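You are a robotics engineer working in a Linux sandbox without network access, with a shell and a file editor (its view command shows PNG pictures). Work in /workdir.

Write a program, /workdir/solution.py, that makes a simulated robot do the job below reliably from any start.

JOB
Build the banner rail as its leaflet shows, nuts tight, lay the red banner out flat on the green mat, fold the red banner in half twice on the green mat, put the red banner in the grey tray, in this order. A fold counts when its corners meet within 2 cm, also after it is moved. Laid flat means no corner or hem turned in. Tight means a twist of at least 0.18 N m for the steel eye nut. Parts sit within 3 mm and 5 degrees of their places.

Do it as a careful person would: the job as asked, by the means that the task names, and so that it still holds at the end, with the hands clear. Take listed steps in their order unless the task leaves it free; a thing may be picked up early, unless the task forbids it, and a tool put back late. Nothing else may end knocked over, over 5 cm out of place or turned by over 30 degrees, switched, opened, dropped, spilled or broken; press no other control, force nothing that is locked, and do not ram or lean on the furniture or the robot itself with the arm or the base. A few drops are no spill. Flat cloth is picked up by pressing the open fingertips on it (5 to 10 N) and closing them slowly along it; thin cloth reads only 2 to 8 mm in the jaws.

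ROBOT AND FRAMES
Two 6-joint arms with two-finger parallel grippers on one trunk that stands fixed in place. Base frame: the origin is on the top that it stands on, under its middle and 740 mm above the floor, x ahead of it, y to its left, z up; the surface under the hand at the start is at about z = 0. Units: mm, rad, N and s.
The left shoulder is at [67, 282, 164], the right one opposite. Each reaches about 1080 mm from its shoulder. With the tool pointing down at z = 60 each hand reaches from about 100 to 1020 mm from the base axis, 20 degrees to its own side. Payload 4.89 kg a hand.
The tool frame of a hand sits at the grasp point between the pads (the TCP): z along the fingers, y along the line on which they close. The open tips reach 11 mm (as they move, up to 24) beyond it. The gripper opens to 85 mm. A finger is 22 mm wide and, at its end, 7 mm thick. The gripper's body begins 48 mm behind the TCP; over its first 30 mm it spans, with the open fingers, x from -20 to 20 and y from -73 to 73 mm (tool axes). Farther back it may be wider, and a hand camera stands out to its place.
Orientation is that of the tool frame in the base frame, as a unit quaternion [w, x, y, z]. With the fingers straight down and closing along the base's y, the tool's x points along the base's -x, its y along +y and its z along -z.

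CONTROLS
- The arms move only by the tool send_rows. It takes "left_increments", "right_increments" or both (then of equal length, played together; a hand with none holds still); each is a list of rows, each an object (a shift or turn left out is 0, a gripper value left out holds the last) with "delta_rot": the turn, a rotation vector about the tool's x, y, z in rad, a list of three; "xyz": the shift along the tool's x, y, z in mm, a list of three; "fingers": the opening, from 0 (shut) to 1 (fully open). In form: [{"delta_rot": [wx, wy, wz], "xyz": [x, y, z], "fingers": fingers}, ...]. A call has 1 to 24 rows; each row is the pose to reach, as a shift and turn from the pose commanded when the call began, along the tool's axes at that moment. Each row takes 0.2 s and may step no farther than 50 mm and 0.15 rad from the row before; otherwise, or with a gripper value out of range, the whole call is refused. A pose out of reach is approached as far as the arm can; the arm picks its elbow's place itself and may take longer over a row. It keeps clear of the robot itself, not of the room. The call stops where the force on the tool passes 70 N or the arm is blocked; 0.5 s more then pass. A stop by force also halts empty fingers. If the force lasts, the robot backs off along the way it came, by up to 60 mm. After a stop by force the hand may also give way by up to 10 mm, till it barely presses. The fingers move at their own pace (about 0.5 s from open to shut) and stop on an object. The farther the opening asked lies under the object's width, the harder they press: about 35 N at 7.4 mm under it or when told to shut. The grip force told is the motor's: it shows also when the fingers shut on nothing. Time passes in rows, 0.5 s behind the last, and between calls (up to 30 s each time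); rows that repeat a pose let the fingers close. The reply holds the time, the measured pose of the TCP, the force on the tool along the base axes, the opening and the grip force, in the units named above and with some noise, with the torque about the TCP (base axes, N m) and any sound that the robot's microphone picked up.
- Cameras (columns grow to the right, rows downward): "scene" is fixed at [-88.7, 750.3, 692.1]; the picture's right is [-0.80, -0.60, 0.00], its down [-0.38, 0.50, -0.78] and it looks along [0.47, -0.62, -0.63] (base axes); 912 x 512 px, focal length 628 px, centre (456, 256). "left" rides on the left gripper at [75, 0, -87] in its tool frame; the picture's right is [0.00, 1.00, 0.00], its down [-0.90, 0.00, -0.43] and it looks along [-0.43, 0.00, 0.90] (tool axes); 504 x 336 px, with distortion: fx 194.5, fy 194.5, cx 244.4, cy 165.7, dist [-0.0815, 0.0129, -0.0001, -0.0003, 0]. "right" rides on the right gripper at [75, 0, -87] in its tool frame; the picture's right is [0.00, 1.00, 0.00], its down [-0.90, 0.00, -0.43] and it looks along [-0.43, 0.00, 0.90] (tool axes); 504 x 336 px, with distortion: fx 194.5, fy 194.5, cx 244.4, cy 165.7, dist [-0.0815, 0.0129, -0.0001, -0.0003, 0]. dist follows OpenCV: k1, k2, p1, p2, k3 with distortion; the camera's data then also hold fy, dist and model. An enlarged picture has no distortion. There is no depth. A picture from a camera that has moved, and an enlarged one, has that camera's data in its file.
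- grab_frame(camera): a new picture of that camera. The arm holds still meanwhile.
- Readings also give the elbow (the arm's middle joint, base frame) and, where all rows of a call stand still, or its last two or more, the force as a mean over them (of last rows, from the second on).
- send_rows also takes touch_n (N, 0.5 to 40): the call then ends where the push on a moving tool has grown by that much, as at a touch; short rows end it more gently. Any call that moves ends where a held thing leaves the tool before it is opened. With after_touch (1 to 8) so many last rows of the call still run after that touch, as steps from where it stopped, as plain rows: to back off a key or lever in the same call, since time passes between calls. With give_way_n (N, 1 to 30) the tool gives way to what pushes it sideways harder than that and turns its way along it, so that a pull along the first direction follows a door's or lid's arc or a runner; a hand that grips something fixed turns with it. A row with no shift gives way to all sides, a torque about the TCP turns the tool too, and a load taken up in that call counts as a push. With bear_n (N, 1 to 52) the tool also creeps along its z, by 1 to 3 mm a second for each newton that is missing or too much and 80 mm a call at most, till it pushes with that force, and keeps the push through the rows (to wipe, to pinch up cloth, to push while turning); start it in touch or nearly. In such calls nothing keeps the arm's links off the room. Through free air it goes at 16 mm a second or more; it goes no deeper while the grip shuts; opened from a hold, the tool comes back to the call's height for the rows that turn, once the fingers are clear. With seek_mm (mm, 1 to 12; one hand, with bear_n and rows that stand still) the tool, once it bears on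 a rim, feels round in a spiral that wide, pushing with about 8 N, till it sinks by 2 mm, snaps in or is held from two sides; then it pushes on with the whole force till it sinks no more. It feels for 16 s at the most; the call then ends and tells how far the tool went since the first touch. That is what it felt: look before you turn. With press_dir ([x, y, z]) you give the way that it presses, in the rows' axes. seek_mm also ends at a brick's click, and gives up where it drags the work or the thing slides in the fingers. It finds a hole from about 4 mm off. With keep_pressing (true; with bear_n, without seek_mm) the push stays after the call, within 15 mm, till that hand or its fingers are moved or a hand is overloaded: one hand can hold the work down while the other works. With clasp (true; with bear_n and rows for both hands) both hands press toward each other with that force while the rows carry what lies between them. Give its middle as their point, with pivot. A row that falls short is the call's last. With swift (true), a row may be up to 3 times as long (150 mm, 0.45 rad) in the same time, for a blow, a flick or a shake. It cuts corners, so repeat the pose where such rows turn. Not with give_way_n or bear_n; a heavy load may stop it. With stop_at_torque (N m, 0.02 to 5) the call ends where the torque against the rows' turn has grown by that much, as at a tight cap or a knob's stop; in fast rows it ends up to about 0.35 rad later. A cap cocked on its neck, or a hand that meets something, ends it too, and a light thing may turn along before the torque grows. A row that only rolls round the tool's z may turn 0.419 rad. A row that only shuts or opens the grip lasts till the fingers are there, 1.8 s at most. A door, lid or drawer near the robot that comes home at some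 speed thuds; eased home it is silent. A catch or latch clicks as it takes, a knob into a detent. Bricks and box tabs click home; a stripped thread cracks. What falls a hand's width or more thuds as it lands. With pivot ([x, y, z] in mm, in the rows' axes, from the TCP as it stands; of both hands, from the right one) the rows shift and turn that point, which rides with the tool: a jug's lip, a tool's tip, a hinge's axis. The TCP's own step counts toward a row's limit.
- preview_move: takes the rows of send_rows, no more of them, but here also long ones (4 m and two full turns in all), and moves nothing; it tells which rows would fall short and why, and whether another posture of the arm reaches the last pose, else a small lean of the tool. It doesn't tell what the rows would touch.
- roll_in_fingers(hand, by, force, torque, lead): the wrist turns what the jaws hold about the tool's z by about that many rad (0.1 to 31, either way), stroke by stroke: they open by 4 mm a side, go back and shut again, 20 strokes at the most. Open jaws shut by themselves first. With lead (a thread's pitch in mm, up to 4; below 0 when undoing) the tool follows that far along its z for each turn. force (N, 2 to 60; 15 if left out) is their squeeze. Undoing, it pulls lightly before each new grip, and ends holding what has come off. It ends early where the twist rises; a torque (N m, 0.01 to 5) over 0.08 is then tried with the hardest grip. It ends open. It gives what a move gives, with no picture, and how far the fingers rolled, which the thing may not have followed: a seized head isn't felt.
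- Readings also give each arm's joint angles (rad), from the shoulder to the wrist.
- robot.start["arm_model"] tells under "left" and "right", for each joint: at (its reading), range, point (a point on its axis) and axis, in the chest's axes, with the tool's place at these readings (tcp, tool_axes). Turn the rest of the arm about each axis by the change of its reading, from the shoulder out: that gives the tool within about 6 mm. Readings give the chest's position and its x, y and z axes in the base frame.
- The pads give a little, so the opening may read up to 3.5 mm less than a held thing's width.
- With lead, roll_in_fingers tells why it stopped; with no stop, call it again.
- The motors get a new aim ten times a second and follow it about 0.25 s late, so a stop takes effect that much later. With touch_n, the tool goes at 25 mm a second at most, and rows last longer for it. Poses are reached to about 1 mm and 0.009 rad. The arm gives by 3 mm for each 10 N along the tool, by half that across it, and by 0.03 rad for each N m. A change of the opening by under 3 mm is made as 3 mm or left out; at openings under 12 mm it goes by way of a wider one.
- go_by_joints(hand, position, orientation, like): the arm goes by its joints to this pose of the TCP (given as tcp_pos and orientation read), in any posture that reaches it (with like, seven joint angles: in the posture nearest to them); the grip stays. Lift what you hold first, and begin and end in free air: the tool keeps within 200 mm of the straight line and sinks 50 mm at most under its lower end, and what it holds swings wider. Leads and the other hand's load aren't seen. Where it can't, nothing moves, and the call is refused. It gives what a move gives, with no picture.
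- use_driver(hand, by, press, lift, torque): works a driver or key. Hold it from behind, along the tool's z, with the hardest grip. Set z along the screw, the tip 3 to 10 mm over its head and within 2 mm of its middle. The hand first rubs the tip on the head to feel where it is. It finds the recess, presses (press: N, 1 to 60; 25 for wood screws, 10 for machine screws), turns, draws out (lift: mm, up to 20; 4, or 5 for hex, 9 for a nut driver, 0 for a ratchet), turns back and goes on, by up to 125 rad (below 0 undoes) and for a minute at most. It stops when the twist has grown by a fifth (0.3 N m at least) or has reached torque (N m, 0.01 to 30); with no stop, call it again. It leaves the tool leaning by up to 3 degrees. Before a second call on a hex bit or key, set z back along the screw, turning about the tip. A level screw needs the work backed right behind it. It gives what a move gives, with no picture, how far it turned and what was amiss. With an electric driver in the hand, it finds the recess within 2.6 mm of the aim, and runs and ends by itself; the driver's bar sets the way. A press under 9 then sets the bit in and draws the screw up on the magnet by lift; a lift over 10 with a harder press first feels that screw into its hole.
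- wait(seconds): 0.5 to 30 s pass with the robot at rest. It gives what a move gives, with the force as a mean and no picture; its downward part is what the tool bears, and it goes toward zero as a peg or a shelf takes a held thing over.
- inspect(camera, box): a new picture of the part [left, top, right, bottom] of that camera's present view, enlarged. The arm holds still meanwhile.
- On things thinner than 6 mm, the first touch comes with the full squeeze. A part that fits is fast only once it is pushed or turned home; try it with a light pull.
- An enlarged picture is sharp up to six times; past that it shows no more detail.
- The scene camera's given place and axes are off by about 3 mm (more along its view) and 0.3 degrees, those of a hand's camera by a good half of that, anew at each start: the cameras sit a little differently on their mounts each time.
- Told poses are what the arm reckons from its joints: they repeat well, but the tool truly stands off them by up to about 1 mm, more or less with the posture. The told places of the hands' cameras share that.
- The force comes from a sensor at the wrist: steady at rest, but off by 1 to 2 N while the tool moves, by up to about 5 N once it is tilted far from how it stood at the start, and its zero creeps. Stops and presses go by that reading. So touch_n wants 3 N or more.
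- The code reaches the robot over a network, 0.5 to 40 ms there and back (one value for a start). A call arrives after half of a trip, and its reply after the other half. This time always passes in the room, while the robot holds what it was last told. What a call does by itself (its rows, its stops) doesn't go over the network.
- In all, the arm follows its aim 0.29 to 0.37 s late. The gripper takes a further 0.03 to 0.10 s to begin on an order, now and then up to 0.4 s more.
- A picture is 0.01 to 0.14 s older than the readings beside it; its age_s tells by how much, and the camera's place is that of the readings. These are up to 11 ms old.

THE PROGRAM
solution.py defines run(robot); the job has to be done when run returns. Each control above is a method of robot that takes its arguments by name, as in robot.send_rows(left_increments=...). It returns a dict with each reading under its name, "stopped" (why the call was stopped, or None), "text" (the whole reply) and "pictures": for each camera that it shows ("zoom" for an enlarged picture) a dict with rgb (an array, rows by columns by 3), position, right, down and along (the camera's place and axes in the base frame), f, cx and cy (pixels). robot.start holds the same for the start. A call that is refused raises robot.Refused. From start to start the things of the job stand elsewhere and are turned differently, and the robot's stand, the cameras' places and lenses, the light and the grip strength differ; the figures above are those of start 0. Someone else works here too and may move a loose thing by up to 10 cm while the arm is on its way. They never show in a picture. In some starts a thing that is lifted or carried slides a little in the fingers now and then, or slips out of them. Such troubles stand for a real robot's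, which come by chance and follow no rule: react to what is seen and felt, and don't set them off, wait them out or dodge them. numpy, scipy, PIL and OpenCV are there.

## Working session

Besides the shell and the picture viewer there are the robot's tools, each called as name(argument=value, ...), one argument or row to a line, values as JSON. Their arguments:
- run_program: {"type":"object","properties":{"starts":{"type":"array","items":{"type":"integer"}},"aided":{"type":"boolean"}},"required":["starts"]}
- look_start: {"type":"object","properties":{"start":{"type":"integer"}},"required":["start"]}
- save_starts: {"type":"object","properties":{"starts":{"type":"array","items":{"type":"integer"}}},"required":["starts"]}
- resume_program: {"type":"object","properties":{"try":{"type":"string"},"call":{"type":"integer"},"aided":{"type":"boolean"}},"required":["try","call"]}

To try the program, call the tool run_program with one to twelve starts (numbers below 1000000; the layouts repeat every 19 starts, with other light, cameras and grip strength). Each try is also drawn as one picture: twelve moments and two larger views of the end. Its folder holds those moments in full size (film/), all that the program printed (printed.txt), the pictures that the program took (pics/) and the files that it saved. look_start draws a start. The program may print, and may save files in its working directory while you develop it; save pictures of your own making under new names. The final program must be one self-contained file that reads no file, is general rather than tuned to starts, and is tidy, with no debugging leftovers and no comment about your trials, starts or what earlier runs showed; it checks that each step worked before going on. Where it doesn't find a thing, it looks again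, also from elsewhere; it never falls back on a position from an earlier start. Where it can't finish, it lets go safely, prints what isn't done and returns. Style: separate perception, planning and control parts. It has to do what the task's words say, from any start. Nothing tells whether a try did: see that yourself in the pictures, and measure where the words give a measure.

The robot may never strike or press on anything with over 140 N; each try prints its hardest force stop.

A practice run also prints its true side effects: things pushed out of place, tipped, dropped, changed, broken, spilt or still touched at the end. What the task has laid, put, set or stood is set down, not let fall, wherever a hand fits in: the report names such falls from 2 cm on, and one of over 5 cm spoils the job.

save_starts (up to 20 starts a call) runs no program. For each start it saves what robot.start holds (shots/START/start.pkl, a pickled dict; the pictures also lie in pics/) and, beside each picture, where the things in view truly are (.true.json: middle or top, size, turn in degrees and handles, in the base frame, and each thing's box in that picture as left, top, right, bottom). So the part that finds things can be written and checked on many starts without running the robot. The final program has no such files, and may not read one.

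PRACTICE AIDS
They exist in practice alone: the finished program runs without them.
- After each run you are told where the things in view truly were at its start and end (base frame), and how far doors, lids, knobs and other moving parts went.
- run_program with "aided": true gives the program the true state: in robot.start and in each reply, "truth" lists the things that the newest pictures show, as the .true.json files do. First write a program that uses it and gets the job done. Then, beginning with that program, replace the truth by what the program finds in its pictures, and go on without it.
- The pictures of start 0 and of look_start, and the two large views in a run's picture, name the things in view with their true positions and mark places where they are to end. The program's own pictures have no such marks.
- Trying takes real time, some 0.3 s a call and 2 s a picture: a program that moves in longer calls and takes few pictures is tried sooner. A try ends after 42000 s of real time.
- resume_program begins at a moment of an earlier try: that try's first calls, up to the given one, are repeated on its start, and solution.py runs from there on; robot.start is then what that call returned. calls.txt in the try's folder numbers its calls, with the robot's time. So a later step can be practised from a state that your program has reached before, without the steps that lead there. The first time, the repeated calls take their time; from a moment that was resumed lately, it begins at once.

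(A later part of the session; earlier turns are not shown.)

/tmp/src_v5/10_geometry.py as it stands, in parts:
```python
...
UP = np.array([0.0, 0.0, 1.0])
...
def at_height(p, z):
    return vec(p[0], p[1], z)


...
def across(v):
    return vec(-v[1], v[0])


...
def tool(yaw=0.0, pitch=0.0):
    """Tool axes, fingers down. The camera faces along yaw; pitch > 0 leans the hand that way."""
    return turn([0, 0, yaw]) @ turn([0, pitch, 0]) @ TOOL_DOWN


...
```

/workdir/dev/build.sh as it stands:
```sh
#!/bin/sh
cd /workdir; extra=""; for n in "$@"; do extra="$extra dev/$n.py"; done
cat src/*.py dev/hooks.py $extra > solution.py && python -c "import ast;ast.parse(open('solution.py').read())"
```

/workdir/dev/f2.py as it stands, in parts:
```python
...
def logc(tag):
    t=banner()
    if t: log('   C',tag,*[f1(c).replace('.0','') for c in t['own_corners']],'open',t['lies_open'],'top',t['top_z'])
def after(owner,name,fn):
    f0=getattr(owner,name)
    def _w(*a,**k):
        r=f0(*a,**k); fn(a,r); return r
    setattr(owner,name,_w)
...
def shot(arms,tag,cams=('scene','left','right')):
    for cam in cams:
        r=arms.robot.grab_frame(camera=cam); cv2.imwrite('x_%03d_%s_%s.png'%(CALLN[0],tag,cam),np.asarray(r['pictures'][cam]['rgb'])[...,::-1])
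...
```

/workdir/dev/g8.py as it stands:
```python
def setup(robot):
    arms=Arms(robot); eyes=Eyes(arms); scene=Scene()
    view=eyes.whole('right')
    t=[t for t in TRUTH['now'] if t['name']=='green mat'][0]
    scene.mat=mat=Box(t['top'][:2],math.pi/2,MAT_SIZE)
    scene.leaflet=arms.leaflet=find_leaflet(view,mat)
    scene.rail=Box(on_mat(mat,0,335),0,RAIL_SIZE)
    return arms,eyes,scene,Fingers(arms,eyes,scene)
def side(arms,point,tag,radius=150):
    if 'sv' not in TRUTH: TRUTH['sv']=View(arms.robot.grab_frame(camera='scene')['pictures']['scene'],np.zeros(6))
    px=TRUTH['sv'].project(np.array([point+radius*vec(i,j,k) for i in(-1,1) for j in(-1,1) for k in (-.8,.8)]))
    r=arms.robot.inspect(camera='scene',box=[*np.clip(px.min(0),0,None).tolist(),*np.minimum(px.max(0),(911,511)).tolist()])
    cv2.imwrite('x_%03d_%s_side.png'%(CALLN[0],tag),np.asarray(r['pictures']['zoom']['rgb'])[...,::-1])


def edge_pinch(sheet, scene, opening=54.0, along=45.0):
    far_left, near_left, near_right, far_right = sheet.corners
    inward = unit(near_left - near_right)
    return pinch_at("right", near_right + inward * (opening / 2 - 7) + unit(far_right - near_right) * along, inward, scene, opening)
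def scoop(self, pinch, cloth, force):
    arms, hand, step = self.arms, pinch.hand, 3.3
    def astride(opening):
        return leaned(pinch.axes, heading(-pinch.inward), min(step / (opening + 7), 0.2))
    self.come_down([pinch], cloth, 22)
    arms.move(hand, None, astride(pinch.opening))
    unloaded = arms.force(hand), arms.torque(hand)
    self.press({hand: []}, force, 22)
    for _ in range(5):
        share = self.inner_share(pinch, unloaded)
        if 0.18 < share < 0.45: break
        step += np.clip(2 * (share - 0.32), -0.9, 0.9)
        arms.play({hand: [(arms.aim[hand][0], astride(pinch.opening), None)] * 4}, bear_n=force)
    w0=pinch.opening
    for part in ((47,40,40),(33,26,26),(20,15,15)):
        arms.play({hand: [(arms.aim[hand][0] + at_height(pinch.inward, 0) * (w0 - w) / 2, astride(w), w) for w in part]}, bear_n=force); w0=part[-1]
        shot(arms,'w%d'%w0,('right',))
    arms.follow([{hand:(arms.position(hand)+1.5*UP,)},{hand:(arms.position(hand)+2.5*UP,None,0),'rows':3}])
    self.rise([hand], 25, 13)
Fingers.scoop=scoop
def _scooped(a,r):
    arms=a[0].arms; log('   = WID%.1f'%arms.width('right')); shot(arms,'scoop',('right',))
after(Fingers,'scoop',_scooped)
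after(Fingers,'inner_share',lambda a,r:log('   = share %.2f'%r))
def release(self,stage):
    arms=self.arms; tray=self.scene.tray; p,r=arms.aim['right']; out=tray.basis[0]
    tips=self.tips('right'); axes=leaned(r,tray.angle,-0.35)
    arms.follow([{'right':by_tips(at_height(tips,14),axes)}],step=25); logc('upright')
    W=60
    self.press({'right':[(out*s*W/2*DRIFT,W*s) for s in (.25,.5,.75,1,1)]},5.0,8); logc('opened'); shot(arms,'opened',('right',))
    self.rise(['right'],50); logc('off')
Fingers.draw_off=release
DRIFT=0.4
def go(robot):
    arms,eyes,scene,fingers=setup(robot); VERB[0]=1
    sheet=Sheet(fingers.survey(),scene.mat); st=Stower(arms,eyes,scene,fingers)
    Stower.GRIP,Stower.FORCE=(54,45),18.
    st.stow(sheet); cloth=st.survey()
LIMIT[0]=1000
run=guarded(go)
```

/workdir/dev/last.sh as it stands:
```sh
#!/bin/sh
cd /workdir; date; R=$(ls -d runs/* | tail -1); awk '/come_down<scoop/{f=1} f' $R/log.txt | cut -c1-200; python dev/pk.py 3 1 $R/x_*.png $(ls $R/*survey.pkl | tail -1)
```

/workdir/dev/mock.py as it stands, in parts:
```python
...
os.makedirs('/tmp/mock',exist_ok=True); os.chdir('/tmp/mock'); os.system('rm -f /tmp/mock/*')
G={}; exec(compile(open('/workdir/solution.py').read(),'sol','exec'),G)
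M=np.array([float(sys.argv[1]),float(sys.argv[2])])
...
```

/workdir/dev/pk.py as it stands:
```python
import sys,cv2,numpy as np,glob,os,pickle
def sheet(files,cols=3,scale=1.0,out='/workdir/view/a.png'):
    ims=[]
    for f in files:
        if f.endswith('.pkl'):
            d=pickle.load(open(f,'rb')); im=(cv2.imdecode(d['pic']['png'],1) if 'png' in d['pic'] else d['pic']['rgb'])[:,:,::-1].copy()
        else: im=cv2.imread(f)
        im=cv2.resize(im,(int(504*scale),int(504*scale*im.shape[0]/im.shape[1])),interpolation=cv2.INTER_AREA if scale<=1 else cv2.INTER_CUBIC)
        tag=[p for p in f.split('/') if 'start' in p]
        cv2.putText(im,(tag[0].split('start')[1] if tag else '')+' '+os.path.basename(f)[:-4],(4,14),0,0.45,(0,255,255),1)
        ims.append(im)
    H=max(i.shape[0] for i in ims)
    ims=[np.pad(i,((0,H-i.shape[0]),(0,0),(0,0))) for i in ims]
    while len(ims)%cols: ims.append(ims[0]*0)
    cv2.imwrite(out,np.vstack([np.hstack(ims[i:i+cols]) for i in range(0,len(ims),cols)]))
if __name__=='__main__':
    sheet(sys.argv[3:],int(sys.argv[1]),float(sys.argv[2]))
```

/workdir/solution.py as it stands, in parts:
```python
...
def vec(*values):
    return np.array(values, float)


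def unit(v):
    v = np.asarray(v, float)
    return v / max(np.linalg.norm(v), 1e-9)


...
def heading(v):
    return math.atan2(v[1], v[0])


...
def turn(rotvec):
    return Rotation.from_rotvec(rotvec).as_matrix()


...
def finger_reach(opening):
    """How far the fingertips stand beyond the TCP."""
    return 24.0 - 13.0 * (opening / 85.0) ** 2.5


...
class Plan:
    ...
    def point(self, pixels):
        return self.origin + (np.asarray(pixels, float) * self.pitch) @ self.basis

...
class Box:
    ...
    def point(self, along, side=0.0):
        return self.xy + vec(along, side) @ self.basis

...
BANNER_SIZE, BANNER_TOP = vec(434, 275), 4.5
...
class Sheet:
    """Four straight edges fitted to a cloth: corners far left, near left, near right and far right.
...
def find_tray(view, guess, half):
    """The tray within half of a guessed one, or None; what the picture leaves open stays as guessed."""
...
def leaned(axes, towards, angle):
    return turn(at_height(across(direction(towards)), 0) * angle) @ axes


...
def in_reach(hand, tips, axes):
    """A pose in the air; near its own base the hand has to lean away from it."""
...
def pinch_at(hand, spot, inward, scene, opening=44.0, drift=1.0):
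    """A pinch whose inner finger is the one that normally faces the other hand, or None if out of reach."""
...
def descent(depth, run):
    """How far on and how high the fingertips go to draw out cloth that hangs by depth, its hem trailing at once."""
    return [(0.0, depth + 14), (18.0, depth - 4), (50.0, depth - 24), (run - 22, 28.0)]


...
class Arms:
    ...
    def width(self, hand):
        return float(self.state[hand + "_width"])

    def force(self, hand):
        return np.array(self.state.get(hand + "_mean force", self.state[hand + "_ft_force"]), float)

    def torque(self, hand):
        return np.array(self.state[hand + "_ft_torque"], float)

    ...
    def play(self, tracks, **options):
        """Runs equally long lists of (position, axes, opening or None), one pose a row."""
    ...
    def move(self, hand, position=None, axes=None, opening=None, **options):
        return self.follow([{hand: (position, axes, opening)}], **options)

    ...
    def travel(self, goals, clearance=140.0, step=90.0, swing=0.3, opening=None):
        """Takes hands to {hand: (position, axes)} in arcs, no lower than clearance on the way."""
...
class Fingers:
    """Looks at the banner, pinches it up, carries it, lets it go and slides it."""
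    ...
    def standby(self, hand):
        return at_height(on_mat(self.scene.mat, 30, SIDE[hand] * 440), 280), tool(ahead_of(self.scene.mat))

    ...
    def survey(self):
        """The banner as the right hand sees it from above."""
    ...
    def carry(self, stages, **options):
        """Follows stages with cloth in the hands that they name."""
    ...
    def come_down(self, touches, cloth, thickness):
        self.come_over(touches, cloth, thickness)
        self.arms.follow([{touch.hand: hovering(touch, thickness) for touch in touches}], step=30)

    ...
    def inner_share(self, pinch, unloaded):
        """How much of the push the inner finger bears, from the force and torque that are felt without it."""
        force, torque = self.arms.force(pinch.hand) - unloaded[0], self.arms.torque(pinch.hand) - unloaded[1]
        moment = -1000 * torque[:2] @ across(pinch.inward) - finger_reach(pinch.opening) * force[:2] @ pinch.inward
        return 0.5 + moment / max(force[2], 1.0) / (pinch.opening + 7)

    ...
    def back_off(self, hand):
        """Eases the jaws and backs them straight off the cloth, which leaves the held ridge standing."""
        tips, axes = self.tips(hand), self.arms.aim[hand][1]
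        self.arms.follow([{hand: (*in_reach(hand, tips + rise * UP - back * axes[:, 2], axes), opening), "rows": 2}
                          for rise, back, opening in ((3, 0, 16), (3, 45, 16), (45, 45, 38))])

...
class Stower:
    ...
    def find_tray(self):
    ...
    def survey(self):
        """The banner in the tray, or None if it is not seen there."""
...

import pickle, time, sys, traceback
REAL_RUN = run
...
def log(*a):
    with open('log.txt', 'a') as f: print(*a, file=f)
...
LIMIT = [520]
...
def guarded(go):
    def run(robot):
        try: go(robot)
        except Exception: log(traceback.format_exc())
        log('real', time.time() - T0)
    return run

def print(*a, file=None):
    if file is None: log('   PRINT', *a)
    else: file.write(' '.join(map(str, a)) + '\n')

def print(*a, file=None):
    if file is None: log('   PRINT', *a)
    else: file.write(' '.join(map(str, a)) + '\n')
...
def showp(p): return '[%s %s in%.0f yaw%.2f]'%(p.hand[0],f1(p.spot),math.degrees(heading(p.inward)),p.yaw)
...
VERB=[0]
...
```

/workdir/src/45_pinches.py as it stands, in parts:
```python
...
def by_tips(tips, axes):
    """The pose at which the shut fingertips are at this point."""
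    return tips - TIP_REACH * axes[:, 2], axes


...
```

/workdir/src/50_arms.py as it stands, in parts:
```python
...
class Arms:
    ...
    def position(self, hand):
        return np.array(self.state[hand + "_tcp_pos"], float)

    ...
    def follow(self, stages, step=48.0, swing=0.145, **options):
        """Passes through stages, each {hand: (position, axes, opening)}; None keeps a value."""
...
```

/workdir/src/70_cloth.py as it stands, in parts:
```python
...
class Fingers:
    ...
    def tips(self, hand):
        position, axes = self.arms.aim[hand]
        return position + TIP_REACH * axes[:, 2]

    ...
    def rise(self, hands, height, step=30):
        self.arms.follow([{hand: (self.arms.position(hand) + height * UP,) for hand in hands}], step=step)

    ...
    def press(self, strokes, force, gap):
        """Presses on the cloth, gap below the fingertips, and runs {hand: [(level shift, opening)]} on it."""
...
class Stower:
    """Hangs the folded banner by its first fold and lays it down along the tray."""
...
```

```bash
/workdir/dev/last.sh
```

```text
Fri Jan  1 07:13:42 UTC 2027
10 137.7 come_down<scoop  r(294.0,-157.4,43.8) F(0.2,0.1,-0.5) T0.00 j0.48 w54.9 
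   C v (257,-181,9) (249,-173,4) (246,-174,6) (247,-169,7) open 0.26 top 22.0
11 138.7 scoop<stow  r(294.5,-157.2,44.8) F(-0.2,-0.9,-0.1) T-0.01 j0.44 w54.9 
   C v (257,-181,9) (249,-173,4) (246,-174,6) (247,-169,7) open 0.26 top 22.0
12 141.6 press<scoop bear_n=18 r(294.9,-155.9,24.3) F(-1.6,-1.9,12.7) T-0.01 j0.45 w56.4 
   C v (257,-181,9) (249,-173,4) (246,-174,6) (248,-169,7) open 0.26 top 22.0
   = share 0.44
13 143.5 scoop<stow bear_n=18 r(295.6,-149.6,27.0) F(-3.2,-4.4,20.1) T-0.05 j0.46 w39.5 
   C v (260,-173,15) (252,-171,4) (249,-173,6) (249,-168,7) open 0.25 top 23.0
14 144.8 scoop<stow bear_n=18 r(296.4,-143.4,28.6) F(0.5,-4.9,17.9) T-0.01 j0.46 w25.5 
   C v (274,-162,39) (261,-154,9) (261,-163,18) (259,-162,19) open 0.24 top 39.0
15 146.1 scoop<stow bear_n=18 r(296.1,-137.0,28.9) F(-1.1,-4.8,18.9) T-0.02 j0.45 w15.1 
   C v (273,-146,42) (262,-139,10) (258,-149,15) (258,-149,20) open 0.23 top 42.0
16 152.4 scoop<stow  r(296.0,-137.1,33.9) F(0.5,-0.2,0.4) T0.01 j0.45 w8.3 
   C v (264,-143,44) (263,-135,10) (257,-147,18) (256,-146,22) open 0.23 top 44.0
17 154.6 rise<scoop  r(296.8,-136.6,60.7) F(-0.1,-0.1,-0.3) T0.00 j0.45 w8.3 
   C v (264,-142,70) (263,-135,36) (258,-146,44) (257,-145,48) open 0.24 top 70.0
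   = WID8.3
18 157.6 carry<stow  r(302.1,35.8,285.3) F(0.2,-0.3,-0.2) T-0.01 j0.85 w8.1 
   C v (269,32,295) (269,34,259) (263,25,270) (262,26,274) open 0.1 top 295.0
19 161.9 stow<go  r(330.6,-553.5,283.9) F(-0.1,0.3,-0.1) T-0.05 j-2.33 w7.5 
   C v (335,-590,289) (328,-583,252) (331,-594,260) (332,-594,265) open 0.09 top 289.0
20   pic 007_stow
21 167.1 carry<stow  r(487.4,-569.3,40.1) F(-0.6,0.6,1.0) T0.01 j-2.00 w7.5 
   C v (496,-604,39) (477,-598,9) (482,-609,16) (486,-609,22) open 0.23 top 40.0
22 168.3 release<stow  r(479.3,-568.7,38.4) F(0.4,0.9,1.2) T-0.01 j-2.12 w7.5 
   C v (486,-604,44) (479,-600,8) (483,-609,14) (486,-608,23) open 0.22 top 44.0
   C upright (486,-604,44) (479,-600,8) (483,-609,14) (486,-608,23) open 0.22 top 44.0
23 171.2 press<release bear_n=5 r(491.5,-570.0,36.7) F(-0.2,-0.6,0.8) T-0.01 j-2.10 w60.3 
   C v (513,-602,23) (496,-601,5) (504,-609,10) (505,-611,15) open 0.25 top 32.0
   C opened (513,-602,23) (496,-601,5) (504,-609,10) (505,-611,15) open 0.25 top 32.0
24 172.3 rise<release  r(491.6,-569.9,87.2) F(0.6,-1.3,-0.5) T-0.02 j-2.10 w60.8 
   C v (513,-602,23) (496,-601,5) (504,-609,10) (505,-611,15) open 0.25 top 32.0
   C off (513,-602,23) (496,-601,5) (504,-609,10) (505,-611,15) open 0.25 top 32.0
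25 174.3 look_over<survey  l(402.2,339.8,279.3) F(0.5,0.2,-0.3) T0.01 j-0.16 w44.5 r(437.1,-532.0,300.3) F(-0.3,-0.2,0.2) T-0.02 j-0.64 w44.7 
26   pic 008_survey
   C tray (513,-602,23) (496,-601,5) (504,-609,10) (505,-611,15) open 0.25 top 32.0
   = END/S25
real 454.72833728790283
```

View /workdir/view/a.png

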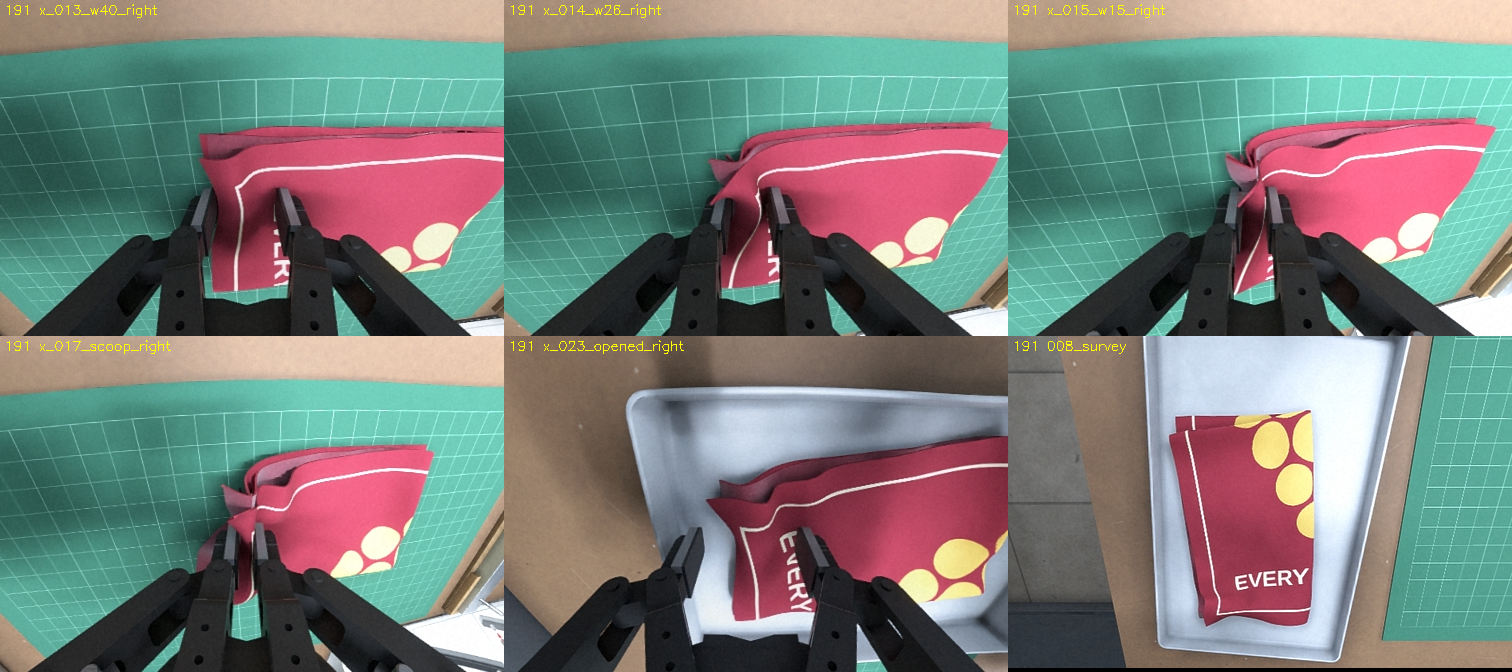

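```bash
cd /workdir; python - <<'EOF'
s=open('/workdir/dev/g8.py').read()
s=s.replace("Stower.GRIP,Stower.FORCE=(54,45),18.","Stower.GRIP,Stower.FORCE=(54,68),18.")
s=s.replace("""    for part in ((47,40,40),(33,26,26),(20,15,15)):""","""    for part in ((47,40,33,26,20,15,15),):""")
s=s.replace("""{hand:(arms.position(hand)+2.5*UP,None,0),'rows':3}])""","""{hand:(arms.position(hand)+2.5*UP,None,0)},{hand:(arms.position(hand)+4*UP,None,0),'rows':2}])""")
s=s.replace("""    self.rise(['right'],50); logc('off')
""","""    self.rise(['right'],45); logc('off'); shot(arms,'off',('right',))
    axes=tool(tray.angle)
    for lat in (0,-50):
        spot=tips[:2]+out*16+across(out)*lat
        arms.follow([{'right':(*by_tips(at_height(spot,50),axes),0)},{'right':by_tips(at_height(spot,14),axes)}],step=30,swing=0.3)
        self.press({'right':[]},8.0,6); logc('pressed'); self.rise(['right'],45); logc('off'); shot(arms,'pressed',('right',))
""")
open('/workdir/dev/g8.py','w').write(s)
EOF
dev/build.sh f2 g8
```

```text
(no output)
```

resume_program(
  try="039_start191",
  call=72,
  aided=true,
)

```text
start 191: the program ran to its end; ended at 177 s after 37 calls; force stops 0; side effects: none; picture: runs/044_start191/film.png
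truly, at the start (base frame, mm): black clamp strip middle [274.0, 326.0, 5.0], turned 2.0 degrees; white nylon spacer middle [481.0, 351.0, 5.0], turned 51.0 degrees; white nylon spacer middle [385.0, 391.0, 5.0], turned -67.0 degrees; steel eye nut middle [201.0, 441.0, 8.0], turned -91.0 degrees; steel eye nut middle [267.0, 393.0, 8.0], turned -107.0 degrees; red banner middle [366.0, -69.0, 24.0], its own corners [[283.0, -182.0, 4.0], [388.0, -138.0, 4.0], [530.0, -93.0, 4.0], [363.0, -4.0, 37.0]], 23% lying open; green mat top [372.0, -100.0, 3.0], turned -90.0 degrees; banner rail leaflet middle [648.0, 215.0, 133.0], turned -91.0 degrees; banner rail middle [372.0, 235.0, 29.0], turned 0.0 degrees
truly, at the end (base frame, mm): black clamp strip middle [274.0, 326.0, 5.0], turned 2.0 degrees; white nylon spacer middle [481.0, 351.0, 5.0], turned 51.0 degrees; white nylon spacer middle [385.0, 391.0, 5.0], turned -67.0 degrees; steel eye nut middle [201.0, 441.0, 8.0], turned -91.0 degrees; steel eye nut middle [267.0, 393.0, 8.0], turned -107.0 degrees; red banner middle [416.0, -522.0, 12.0], its own corners [[492.0, -616.0, 5.0], [447.0, -530.0, 5.0], [489.0, -590.0, 5.0], [486.0, -621.0, 5.0]], 26% lying open; green mat top [372.0, -100.0, 3.0], turned -90.0 degrees; grey tray top [387.0, -535.0, 4.0], turned -96.0 degrees; banner rail middle [372.0, 235.0, 29.0], turned 0.0 degrees; grey tray middle [387.0, -535.0, 18.0], turned -96.0 degrees; banner rail leaflet middle [648.0, 215.0, 133.0], turned -91.0 degrees
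```

```bash
/workdir/dev/last.sh | grep -v "C v" | tail -32
```

```text
   = share 0.17
13 142.9 scoop<stow bear_n=18 r(317.8,-156.1,23.7) F(-1.4,-2.7,17.5) T-0.04 j0.43 w56.4 
   = share 0.36
14 145.0 scoop<stow bear_n=18 r(318.9,-137.0,28.6) F(-2.8,-3.6,17.9) T0.00 j0.43 w14.3 
15 146.5 scoop<stow  r(319.0,-136.4,35.0) F(0.1,0.3,1.5) T0.01 j0.42 w3.9 
16 148.6 rise<scoop  r(319.7,-136.1,61.5) F(0.1,0.0,-0.6) T-0.03 j0.42 w3.6 
   = WID3.6
17 151.7 carry<stow  r(325.0,37.7,284.8) F(1.0,0.3,0.1) T-0.03 j0.83 w3.6 
18 155.8 stow<go  r(331.9,-530.2,284.7) F(-0.5,-0.1,-0.4) T-0.06 j-2.26 w3.6 
19   pic 007_stow
20 160.9 carry<stow  r(490.1,-545.9,41.5) F(-1.0,0.5,1.0) T-0.01 j-1.95 w3.6 
21 162.2 release<stow  r(481.5,-544.9,39.8) F(-0.6,0.3,3.0) T-0.01 j-2.06 w3.6 
   C upright (498,-595,14) (448,-531,5) (490,-583,5) (497,-602,5) open 0.22 top 62.0
22 165.1 press<release bear_n=5 r(493.8,-546.6,38.1) F(0.1,-0.4,-0.6) T-0.01 j-2.05 w60.8 
   C opened (489,-612,7) (447,-530,5) (490,-591,5) (490,-618,5) open 0.25 top 35.0
23 166.2 rise<release  r(493.9,-546.6,83.2) F(-0.1,0.1,0.2) T-0.02 j-2.05 w60.8 
   C off (489,-612,7) (447,-530,5) (490,-591,5) (490,-618,5) open 0.25 top 35.0
24 168.4 release<stow  r(497.5,-547.6,38.0) F(0.2,0.5,0.3) T0.01 j-0.48 w0.0 
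25 170.1 press<release bear_n=8 r(497.9,-547.6,32.2) F(-0.8,0.7,5.5) T0.01 j-0.48 w0.0 
   C pressed (490,-614,16) (447,-530,5) (491,-593,5) (485,-618,5) open 0.25 top 35.0
26 171.2 rise<release  r(497.7,-547.1,77.2) F(0.1,0.2,-0.1) T-0.01 j-0.48 w0.0 
   C off (488,-615,10) (447,-530,5) (491,-592,5) (487,-620,5) open 0.25 top 35.0
27 172.6 release<stow  r(492.1,-596.9,37.1) F(0.6,0.3,0.0) T0.01 j-0.58 w0.0 
28 174.3 press<release bear_n=8 r(492.4,-596.9,31.0) F(0.2,0.3,3.1) T0.00 j-0.58 w0.0 
   C pressed (487,-616,6) (447,-530,5) (487,-592,4) (485,-620,5) open 0.25 top 36.0
29 175.4 rise<release  r(492.1,-596.7,75.9) F(0.0,-1.2,-0.4) T-0.01 j-0.58 w0.0 
   C off (492,-616,5) (447,-530,5) (489,-590,5) (486,-621,5) open 0.26 top 35.0
30 176.8 look_over<survey  l(402.3,339.8,279.2) F(0.2,0.3,-0.3) T0.01 j-0.16 w44.5 r(436.7,-532.2,299.7) F(0.0,-0.2,-0.2) T0.00 j-0.63 w43.9 
31   pic 008_survey
   C tray (492,-616,5) (447,-530,5) (489,-590,5) (486,-621,5) open 0.26 top 35.0
   = END/S99
real 477.41050815582275
```

View /workdir/view/a.png

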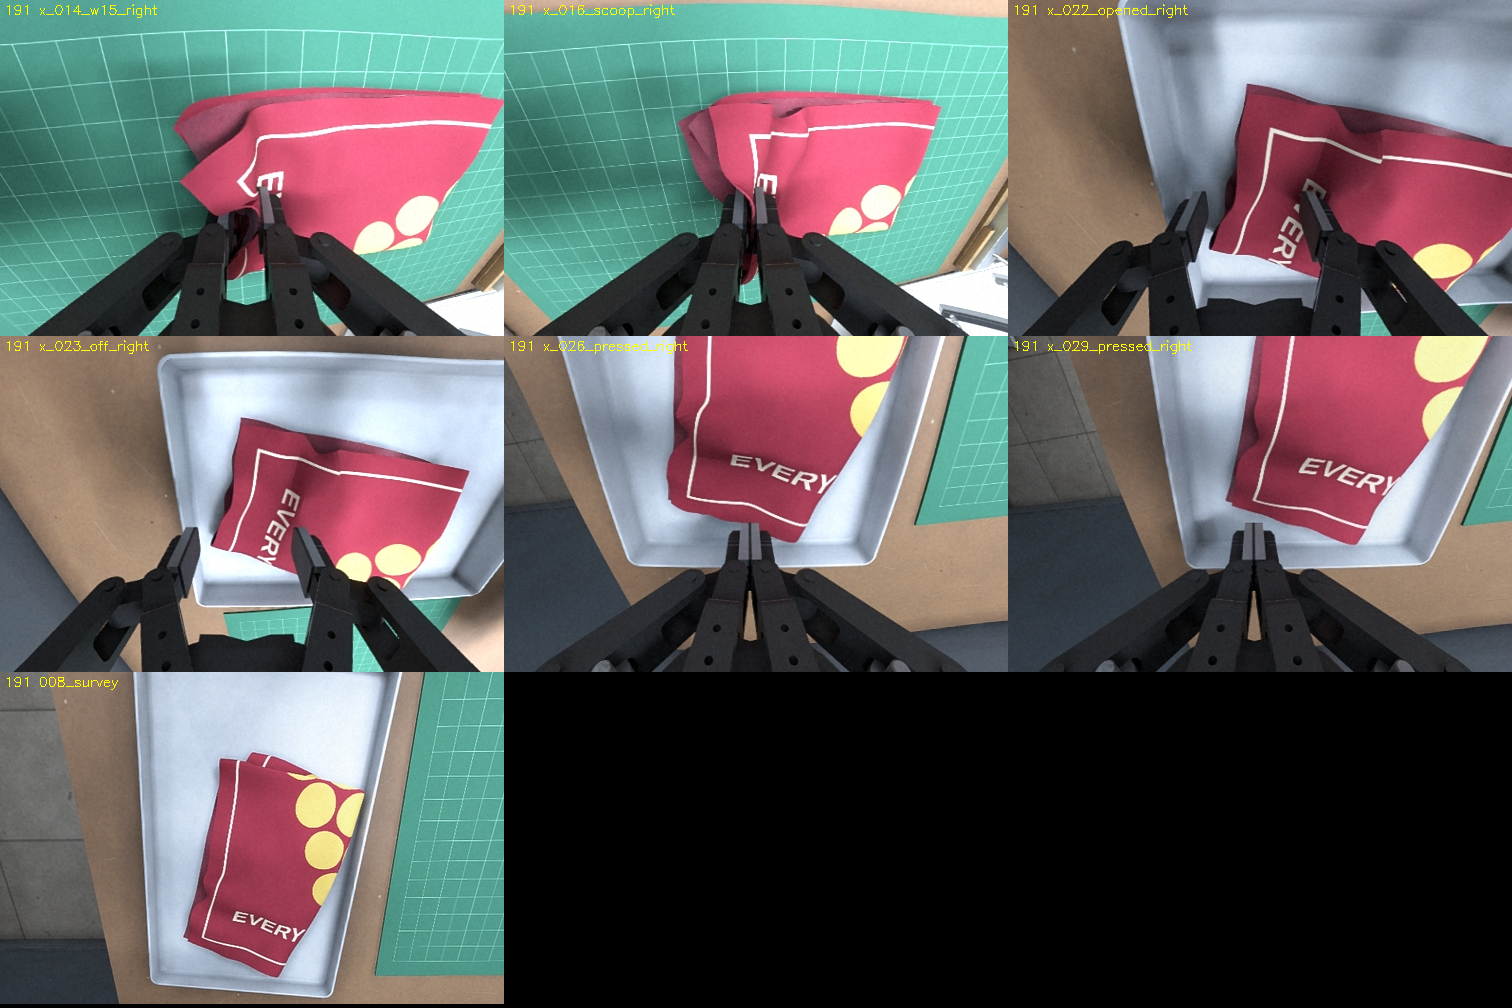

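```bash
cd /workdir; sed -i 's/(54,68),18./(54,24),18./; s/for lat in (0,-50):/for lat in (-8,):/' dev/g8.py; cat >> dev/g8.py <<'EOF'
def _carried(a,r):
    arms=a[0].arms; p=arms.position('right')
    if p[2]>200: side(arms,p-130*UP,'hang')
after(Fingers,'carry',_carried)
EOF
dev/build.sh f2 g8; sed -i 's#pk.py 3 1 #pk.py 4 0.75 #' dev/last.sh
```

```text
(no output)
```

resume_program(
  try="039_start191",
  call=72,
  aided=true,
)

```text
start 191: the program ran to its end; ended at 178 s after 37 calls; force stops 0; side effects: none; picture: runs/045_start191/film.png
truly, at the start (base frame, mm): black clamp strip middle [274.0, 326.0, 5.0], turned 2.0 degrees; white nylon spacer middle [481.0, 351.0, 5.0], turned 51.0 degrees; white nylon spacer middle [385.0, 391.0, 5.0], turned -67.0 degrees; steel eye nut middle [201.0, 441.0, 8.0], turned -91.0 degrees; steel eye nut middle [267.0, 393.0, 8.0], turned -107.0 degrees; red banner middle [366.0, -69.0, 24.0], its own corners [[283.0, -182.0, 4.0], [388.0, -138.0, 4.0], [530.0, -93.0, 4.0], [363.0, -4.0, 37.0]], 23% lying open; green mat top [372.0, -100.0, 3.0], turned -90.0 degrees; banner rail leaflet middle [648.0, 215.0, 133.0], turned -91.0 degrees; banner rail middle [372.0, 235.0, 29.0], turned 0.0 degrees
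truly, at the end (base frame, mm): black clamp strip middle [274.0, 326.0, 5.0], turned 2.0 degrees; white nylon spacer middle [481.0, 351.0, 5.0], turned 51.0 degrees; white nylon spacer middle [385.0, 391.0, 5.0], turned -67.0 degrees; steel eye nut middle [201.0, 441.0, 8.0], turned -91.0 degrees; steel eye nut middle [267.0, 393.0, 8.0], turned -107.0 degrees; red banner middle [388.0, -553.0, 15.0], its own corners [[511.0, -605.0, 5.0], [342.0, -594.0, 11.0], [502.0, -613.0, 5.0], [500.0, -613.0, 7.0]], 23% lying open; green mat top [372.0, -100.0, 3.0], turned -90.0 degrees; grey tray top [387.0, -535.0, 4.0], turned -96.0 degrees; banner rail middle [372.0, 235.0, 29.0], turned 0.0 degrees; grey tray middle [387.0, -535.0, 18.0], turned -96.0 degrees; banner rail leaflet middle [648.0, 215.0, 133.0], turned -91.0 degrees
```

```bash
/workdir/dev/last.sh | grep "C \|WID\|END\|STOP\|UTC" | uniq | tail -22
```

```text
   C v (257,-181,10) (249,-173,4) (246,-174,6) (248,-169,7) open 0.26 top 22.0
   C v (257,-180,10) (249,-173,4) (246,-174,6) (248,-169,7) open 0.26 top 22.0
   C v (260,-139,11) (257,-135,6) (251,-137,4) (254,-139,7) open 0.24 top 35.0
   C v (261,-137,18) (259,-134,10) (252,-135,10) (254,-136,14) open 0.24 top 41.0
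   C v (261,-137,46) (260,-134,33) (252,-134,38) (255,-136,41) open 0.24 top 68.0
   = WID9.1
   C v (267,34,268) (267,-2,78) (258,35,260) (260,34,264) open 0.12 top 289.0
   C v (326,-589,267) (349,-604,76) (324,-601,258) (325,-596,263) open 0.12 top 288.0
   C v (480,-604,24) (344,-594,7) (475,-616,15) (477,-611,20) open 0.21 top 52.0
   C v (478,-604,22) (344,-594,7) (476,-616,12) (477,-611,18) open 0.21 top 53.0
   C upright (478,-604,22) (344,-594,7) (476,-616,12) (477,-611,18) open 0.21 top 53.0
   C v (500,-603,5) (342,-594,11) (498,-611,5) (495,-610,9) open 0.22 top 42.0
   C opened (500,-603,5) (342,-594,11) (498,-611,5) (495,-610,9) open 0.22 top 42.0
   C v (500,-603,5) (342,-594,11) (498,-611,5) (495,-610,9) open 0.22 top 42.0
   C off (500,-603,5) (342,-594,11) (498,-611,5) (495,-610,9) open 0.22 top 42.0
   C v (509,-603,5) (342,-594,11) (501,-612,5) (498,-610,7) open 0.22 top 41.0
   C v (509,-605,6) (342,-594,11) (500,-612,4) (497,-611,5) open 0.23 top 41.0
   C pressed (509,-605,6) (342,-594,11) (500,-612,4) (497,-611,5) open 0.23 top 41.0
   C v (511,-605,5) (342,-594,11) (502,-613,5) (500,-613,7) open 0.23 top 41.0
   C off (511,-605,5) (342,-594,11) (502,-613,5) (500,-613,7) open 0.23 top 41.0
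   C tray (511,-605,5) (342,-594,11) (502,-613,5) (500,-613,7) open 0.23 top 41.0
   = END/S169
```

View /workdir/view/a.png

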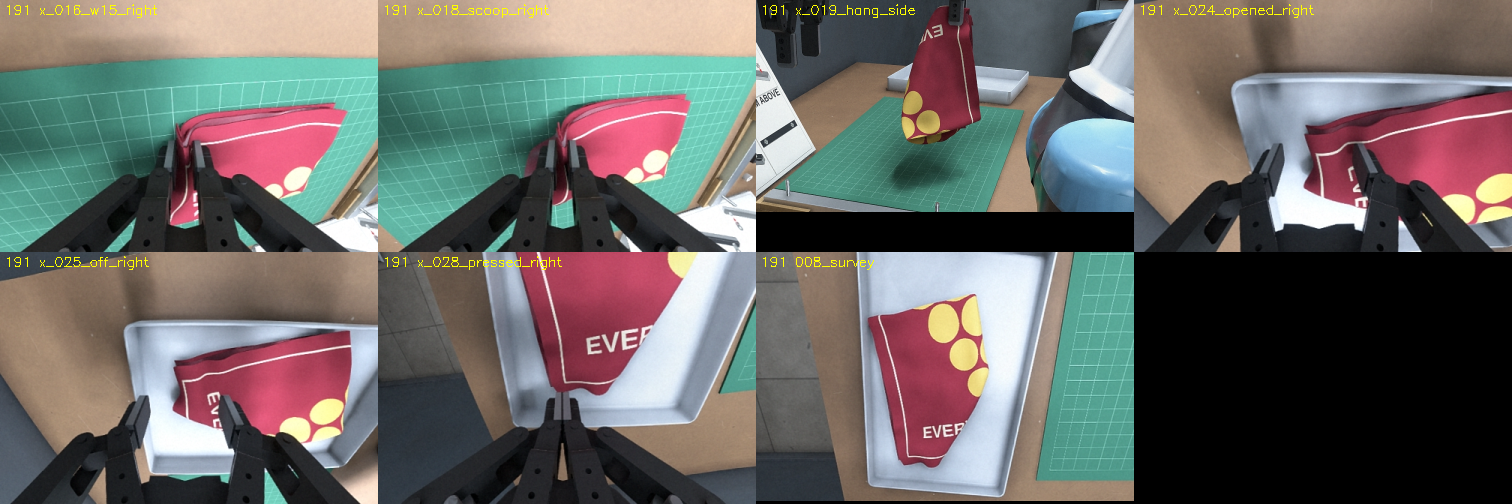

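```bash
cd /workdir; cp dev/g8.py dev/g8_hem.py; python - <<'EOF'
s=open('/workdir/dev/g8.py').read()
s=s[:s.index('def edge_pinch')]+'''
def scoop(self, pinch, cloth, force):
    arms, hand, step = self.arms, pinch.hand, 3.6
    def astride(opening):
        return leaned(pinch.axes, heading(-pinch.inward), min(step / (opening + 7), 0.2))
    self.come_down([pinch], cloth, 22)
    arms.move(hand, None, astride(pinch.opening))
    unloaded = arms.force(hand), arms.torque(hand)
    self.press({hand: []}, force, 22)
    for _ in range(5):
        share = self.inner_share(pinch, unloaded)
        if 0.2 < share < 0.6: break
        step += np.clip(2 * (share - 0.4), -0.9, 0.9)
        arms.play({hand: [(arms.aim[hand][0], astride(pinch.opening), None)] * 4}, bear_n=force)
    arms.play({hand: [(arms.aim[hand][0] + at_height(pinch.inward, 0) * (pinch.opening - w) / 2, astride(w), w) for w in [*np.linspace(pinch.opening,0,7)[1:],0]]}, bear_n=force)
    self.rise([hand], 12, 13)
Fingers.scoop=scoop
after(Fingers,'scoop',lambda a,r:log('   = WID%.1f'%a[0].arms.width('left')))
after(Fingers,'inner_share',lambda a,r:log('   = share %.2f'%r))
SL=1.0; RISE=4; ALONG=32; TIPZ=10; LEAN=0.2
def stow(self, sheet):
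    fingers, scene, arms = self.fingers, self.scene, self.arms
    self.find_tray()
    fl,nl,nr,fr=sheet.corners; a=unit(fr-nr); d=across(a); C=at_height(nr,BANNER_TOP+2)
    pinch=pinch_at('left', fr-a*(46/2-6)+d*30, -a, scene, 46.); log(showp(pinch))
    fingers.scoop(pinch, sheet.cloth, 13.)
    held=at_height(fingers.tips('left'),C[2]); h=at_height(a*math.cos(SL)+d*math.sin(SL),0); n=np.cross(h,UP)
    A,D=at_height(a,0),at_height(d,0)
    def left(th,lean):
        R=turn(-th*h); axes=R@np.column_stack([D,np.cross(-A,D),-A])
        if th<1.5: axes=leaned(tool(-math.pi/2+heading(a)-(math.pi/2-SL)*th/1.57),heading(h),lean)
        else: axes=leaned(axes,heading(h),0.08)
        return {'left':by_tips(C+R@(held-C)+RISE*UP,axes)}
    raxes=tool(heading(h),-LEAN); W=70
    tips=at_height(C+h*ALONG,TIPZ)
    def right(w,back=0): return (tips+n*(w/2-10*w/W)-(finger_reach(w)+back)*raxes[:,2],raxes,w)
    fingers.carry([left(.5,.2),left(1.0,.4),left(math.pi/2,0)],step=25); logc('raised')
    p=right(W,90); arms.travel({'right':in_reach('right',p[0]+24*raxes[:,2],raxes)},140,opening=W)
    shot(arms,'raised',('right','left')); side(arms,C+h*50+30*UP,'raised',80)
    arms.follow([{'right':right(W)}],step=25); shot(arms,'down',('right',))
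    arms.follow([{'right':right(w)} for w in (56,42,28,14,0,0)],step=25); log('   = WID%.1f'%arms.width('right')); shot(arms,'clamped',('right',))
    fingers.back_off('left'); logc('left off')
    grip=np.column_stack([turn(-math.pi/2*h)@v for v in (A,D,UP)]).T@arms.aim['right'][1]
    def pose(xy,z,way,pitch,roll=0.):
        dd=-at_height(way,0)*math.cos(pitch)-UP*math.sin(pitch); aa=at_height(across(way),0); nn=np.cross(aa,dd)
        return {'right':in_reach('right',at_height(xy,z),turn(nn*roll)@np.column_stack([aa,dd,nn])@grip)}
    here=fingers.tips('right')[:2]
    arms.travel({'left':fingers.standby('left')},140,opening=44)
    fingers.carry([pose(here+d*run+a*fw,z,-d,pitch) for run,fw,z,pitch in ((10,0,60,1.2),(45,10,130,1.3),(105,25,200,1.45),(170,40,275,1.57))],step=30)
    side(arms,arms.position('right')-130*UP,'hang')
    def over(run,z,pitch): return pose(scene.tray.point(run,-42),z,scene.tray.basis[0],pitch)
    arms.travel(over(-60,275,1.4),275,40,0.145)
    fingers.carry([over(-125,255,1.25),{'rows':2}]+[over(run-125,z,p) for (run,z),p in zip(descent(200,220),(1.25,1.2,1.15,1.0))]+[over(100,20,0.9)],step=25)
    shot(arms,'laid',('right',))
    tips,axes=fingers.tips('right'),arms.aim['right'][1]; out=at_height(scene.tray.basis[0],0)
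    arms.follow([{'right':(None,None,16),'rows':2},{'right':(*by_tips(tips+out*14+14*UP,axes),20),'rows':2},{'right':(*by_tips(tips+out*28+45*UP,axes),20)},{'right':(*by_tips(tips+out*28+90*UP,axes),38)}],step=25); logc('off')
Stower.stow=stow
def go(robot):
    arms,eyes,scene,fingers=setup(robot); VERB[0]=1
    sheet=Sheet(fingers.survey(),scene.mat); st=Stower(arms,eyes,scene,fingers)
    st.stow(sheet); cloth=st.survey()
LIMIT[0]=1000
run=guarded(go)
'''
open('/workdir/dev/g8.py','w').write(s)
EOF
dev/build.sh f2 g8; python - <<'EOF'
import re
src=open('/workdir/solution.py').read(); g={}; exec(src[:src.index('import pickle, time')],g); globals().update(g)
h=vec(math.cos(1),math.sin(1),0); print(turn(-math.pi/2*h)@vec(1,0,0), np.cross(h,UP), tool(1,-0.2)[:,2], tool(0,0.2)[:,2], leaned(tool(0),0,0.2)[:,2])
A,D=vec(1,0,0),vec(0,1,0); print((turn(-math.pi/2*h)@np.column_stack([D,np.cross(-A,D),-A])).round(2)); print(leaned(tool(-math.pi/2-.57),1,.57).round(2))
EOF
```

```text
[0.29192658 0.45464871 0.84147098] [ 0.84147098 -0.54030231  0.        ] [ 0.1073415   0.16717448 -0.98006658] [-0.19866933  0.         -0.98006658] [-0.19866933  0.         -0.98006658]
[[ 0.45  0.84 -0.29]
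 [ 0.71 -0.54 -0.45]
 [-0.54 -0.   -0.84]]
[[ 0.45  0.84 -0.29]
 [ 0.71 -0.54 -0.45]
 [-0.54 -0.   -0.84]]
```

resume_program(
  try="039_start191",
  call=72,
  aided=true,
)

```text
start 191: the program ran to its end; ended at 178 s after 35 calls; force stops 0; side effects: none; picture: runs/046_start191/film.png
truly, at the start (base frame, mm): black clamp strip middle [274.0, 326.0, 5.0], turned 2.0 degrees; white nylon spacer middle [481.0, 351.0, 5.0], turned 51.0 degrees; white nylon spacer middle [385.0, 391.0, 5.0], turned -67.0 degrees; steel eye nut middle [201.0, 441.0, 8.0], turned -91.0 degrees; steel eye nut middle [267.0, 393.0, 8.0], turned -107.0 degrees; red banner middle [366.0, -69.0, 24.0], its own corners [[283.0, -182.0, 4.0], [388.0, -138.0, 4.0], [530.0, -93.0, 4.0], [363.0, -4.0, 37.0]], 23% lying open; green mat top [372.0, -100.0, 3.0], turned -90.0 degrees; banner rail leaflet middle [648.0, 215.0, 133.0], turned -91.0 degrees; banner rail middle [372.0, 235.0, 29.0], turned 0.0 degrees
truly, at the end (base frame, mm): black clamp strip middle [274.0, 326.0, 5.0], turned 2.0 degrees; white nylon spacer middle [481.0, 351.0, 5.0], turned 51.0 degrees; white nylon spacer middle [385.0, 391.0, 5.0], turned -67.0 degrees; steel eye nut middle [201.0, 441.0, 8.0], turned -91.0 degrees; steel eye nut middle [267.0, 393.0, 8.0], turned -107.0 degrees; red banner middle [430.0, -545.0, 20.0], its own corners [[369.0, -494.0, 13.0], [531.0, -634.0, 5.0], [534.0, -628.0, 8.0], [519.0, -629.0, 8.0]], 25% lying open; green mat top [372.0, -100.0, 3.0], turned -90.0 degrees; grey tray top [425.0, -538.0, 4.0], turned -94.0 degrees; banner rail middle [372.0, 235.0, 29.0], turned 0.0 degrees; grey tray middle [425.0, -538.0, 18.0], turned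 -94.0 degrees; banner rail leaflet middle [648.0, 215.0, 133.0], turned -91.0 degrees
```

```bash
/workdir/dev/last.sh | uniq | tail -52 | cut -c1-150
```

```text
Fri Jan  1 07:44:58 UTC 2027
10 138.8 come_down<scoop  l(373.9,-146.9,46.3) F(-0.2,-0.1,-0.7) T0.01 j-0.71 w44.5 
   C v (257,-181,9) (249,-173,4) (246,-174,6) (247,-169,7) open 0.26 top 22.0
11 139.7 scoop<stow  l(374.3,-146.8,46.2) F(0.2,-0.3,-0.1) T0.01 j-0.73 w44.5 
   C v (257,-181,9) (249,-173,4) (246,-174,6) (247,-169,7) open 0.26 top 22.0
12 142.5 press<scoop bear_n=13 l(372.8,-147.2,26.6) F(-0.1,1.0,9.2) T-0.05 j-0.73 w45.2 
   C v (256,-181,9) (249,-173,4) (246,-174,6) (247,-169,7) open 0.26 top 22.0
   = share 0.71
13 144.0 scoop<stow bear_n=13 l(373.2,-147.2,26.7) F(1.2,2.1,13.1) T-0.02 j-0.73 w45.2 
   C v (256,-181,9) (249,-173,4) (246,-174,6) (247,-169,7) open 0.26 top 22.0
   = share 0.53
14 146.1 scoop<stow bear_n=13 l(351.0,-147.6,29.3) F(3.2,-0.1,9.0) T0.05 j-0.75 w8.3 
   C v (252,-185,9) (244,-176,4) (240,-177,6) (242,-172,7) open 0.23 top 29.0
15 147.8 rise<scoop  l(349.6,-147.3,40.5) F(0.3,0.0,-0.6) T0.02 j-0.75 w3.6 
   C v (242,-181,9) (232,-172,4) (229,-172,6) (230,-168,7) open 0.25 top 37.0
   = WID3.6
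16 149.8 carry<stow  l(297.4,-99.6,96.3) F(-0.3,1.2,-0.8) T0.17 j-1.49 w3.6 
   C v (217,-168,27) (216,-168,4) (210,-167,9) (211,-161,9) open 0.19 top 109.0
   C raised (217,-168,27) (216,-168,4) (210,-167,9) (211,-161,9) open 0.19 top 109.0
17 151.7 stow<go  r(275.1,-180.9,113.8) F(1.0,0.0,0.3) T0.03 j-0.68 w70.7 
   C v (217,-168,27) (216,-168,4) (210,-168,8) (211,-162,9) open 0.19 top 109.0
18 153.3 stow<go  r(284.7,-166.1,26.2) F(0.8,-0.5,2.5) T0.01 j-0.66 w70.7 
   C v (241,-159,16) (217,-169,4) (218,-170,8) (218,-164,9) open 0.19 top 108.0
19 155.1 stow<go  r(263.0,-153.8,33.3) F(0.8,-0.5,3.6) T0.01 j-0.58 w3.6 
   C v (249,-166,14) (228,-174,4) (228,-177,6) (227,-170,8) open 0.17 top 108.0
   = WID3.6
   C laid (249,-166,14) (228,-174,4) (228,-177,6) (227,-170,8) open 0.17 top 108.0
20 157.0 back_off<stow  l(312.0,-76.8,176.5) F(-0.4,1.3,-0.6) T0.14 j-1.56 w38.5 
   C v (249,-166,14) (228,-174,4) (228,-177,6) (227,-170,7) open 0.19 top 105.0
   C left off (249,-166,14) (228,-174,4) (228,-177,6) (227,-170,7) open 0.19 top 105.0
21 159.5 stow<go  l(403.2,339.6,279.7) F(0.3,0.5,-0.7) T-0.01 j-0.16 w44.5 
   C v (249,-166,14) (228,-174,4) (228,-177,6) (227,-170,7) open 0.19 top 105.0
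22 164.1 carry<stow  r(320.9,19.9,291.9) F(-1.0,1.3,-0.4) T0.11 j0.41 w3.6 
   C v (331,80,167) (256,9,288) (263,22,300) (265,23,293) open 0.11 top 304.0
23 168.2 stow<go  r(330.3,-552.4,290.7) F(1.1,0.5,-0.3) T-0.17 j-1.87 w3.1 
   C v (277,-536,160) (335,-616,284) (319,-608,301) (315,-607,293) open 0.11 top 302.0
24 173.3 carry<stow  r(499.1,-568.5,40.2) F(-8.7,-0.3,26.8) T0.29 j-1.77 w3.1 
   C v (357,-495,18) (515,-623,19) (500,-625,43) (491,-625,40) open 0.23 top 67.0
25 175.8 stow<go  r(524.6,-571.5,122.3) F(-1.1,0.8,-0.5) T0.10 j-1.71 w38.5 
   C v (369,-494,13) (531,-634,5) (534,-628,8) (519,-629,8) open 0.25 top 68.0
   C off (369,-494,13) (531,-634,5) (534,-628,8) (519,-629,8) open 0.25 top 68.0
26 178.0 look_over<survey  l(403.2,340.2,279.2) F(0.1,0.2,-0.6) T0.00 j-0.16 w44.5 r(440.5,-534.3,299.4) F(0.4,-1.0,0.8) T-0.02 j-0.64 w44.5 
27   pic 007_survey
   C tray (369,-494,13) (531,-634,5) (534,-628,8) (519,-629,8) open 0.25 top 68.0
   = END/S214
real 640.5947802066803
```

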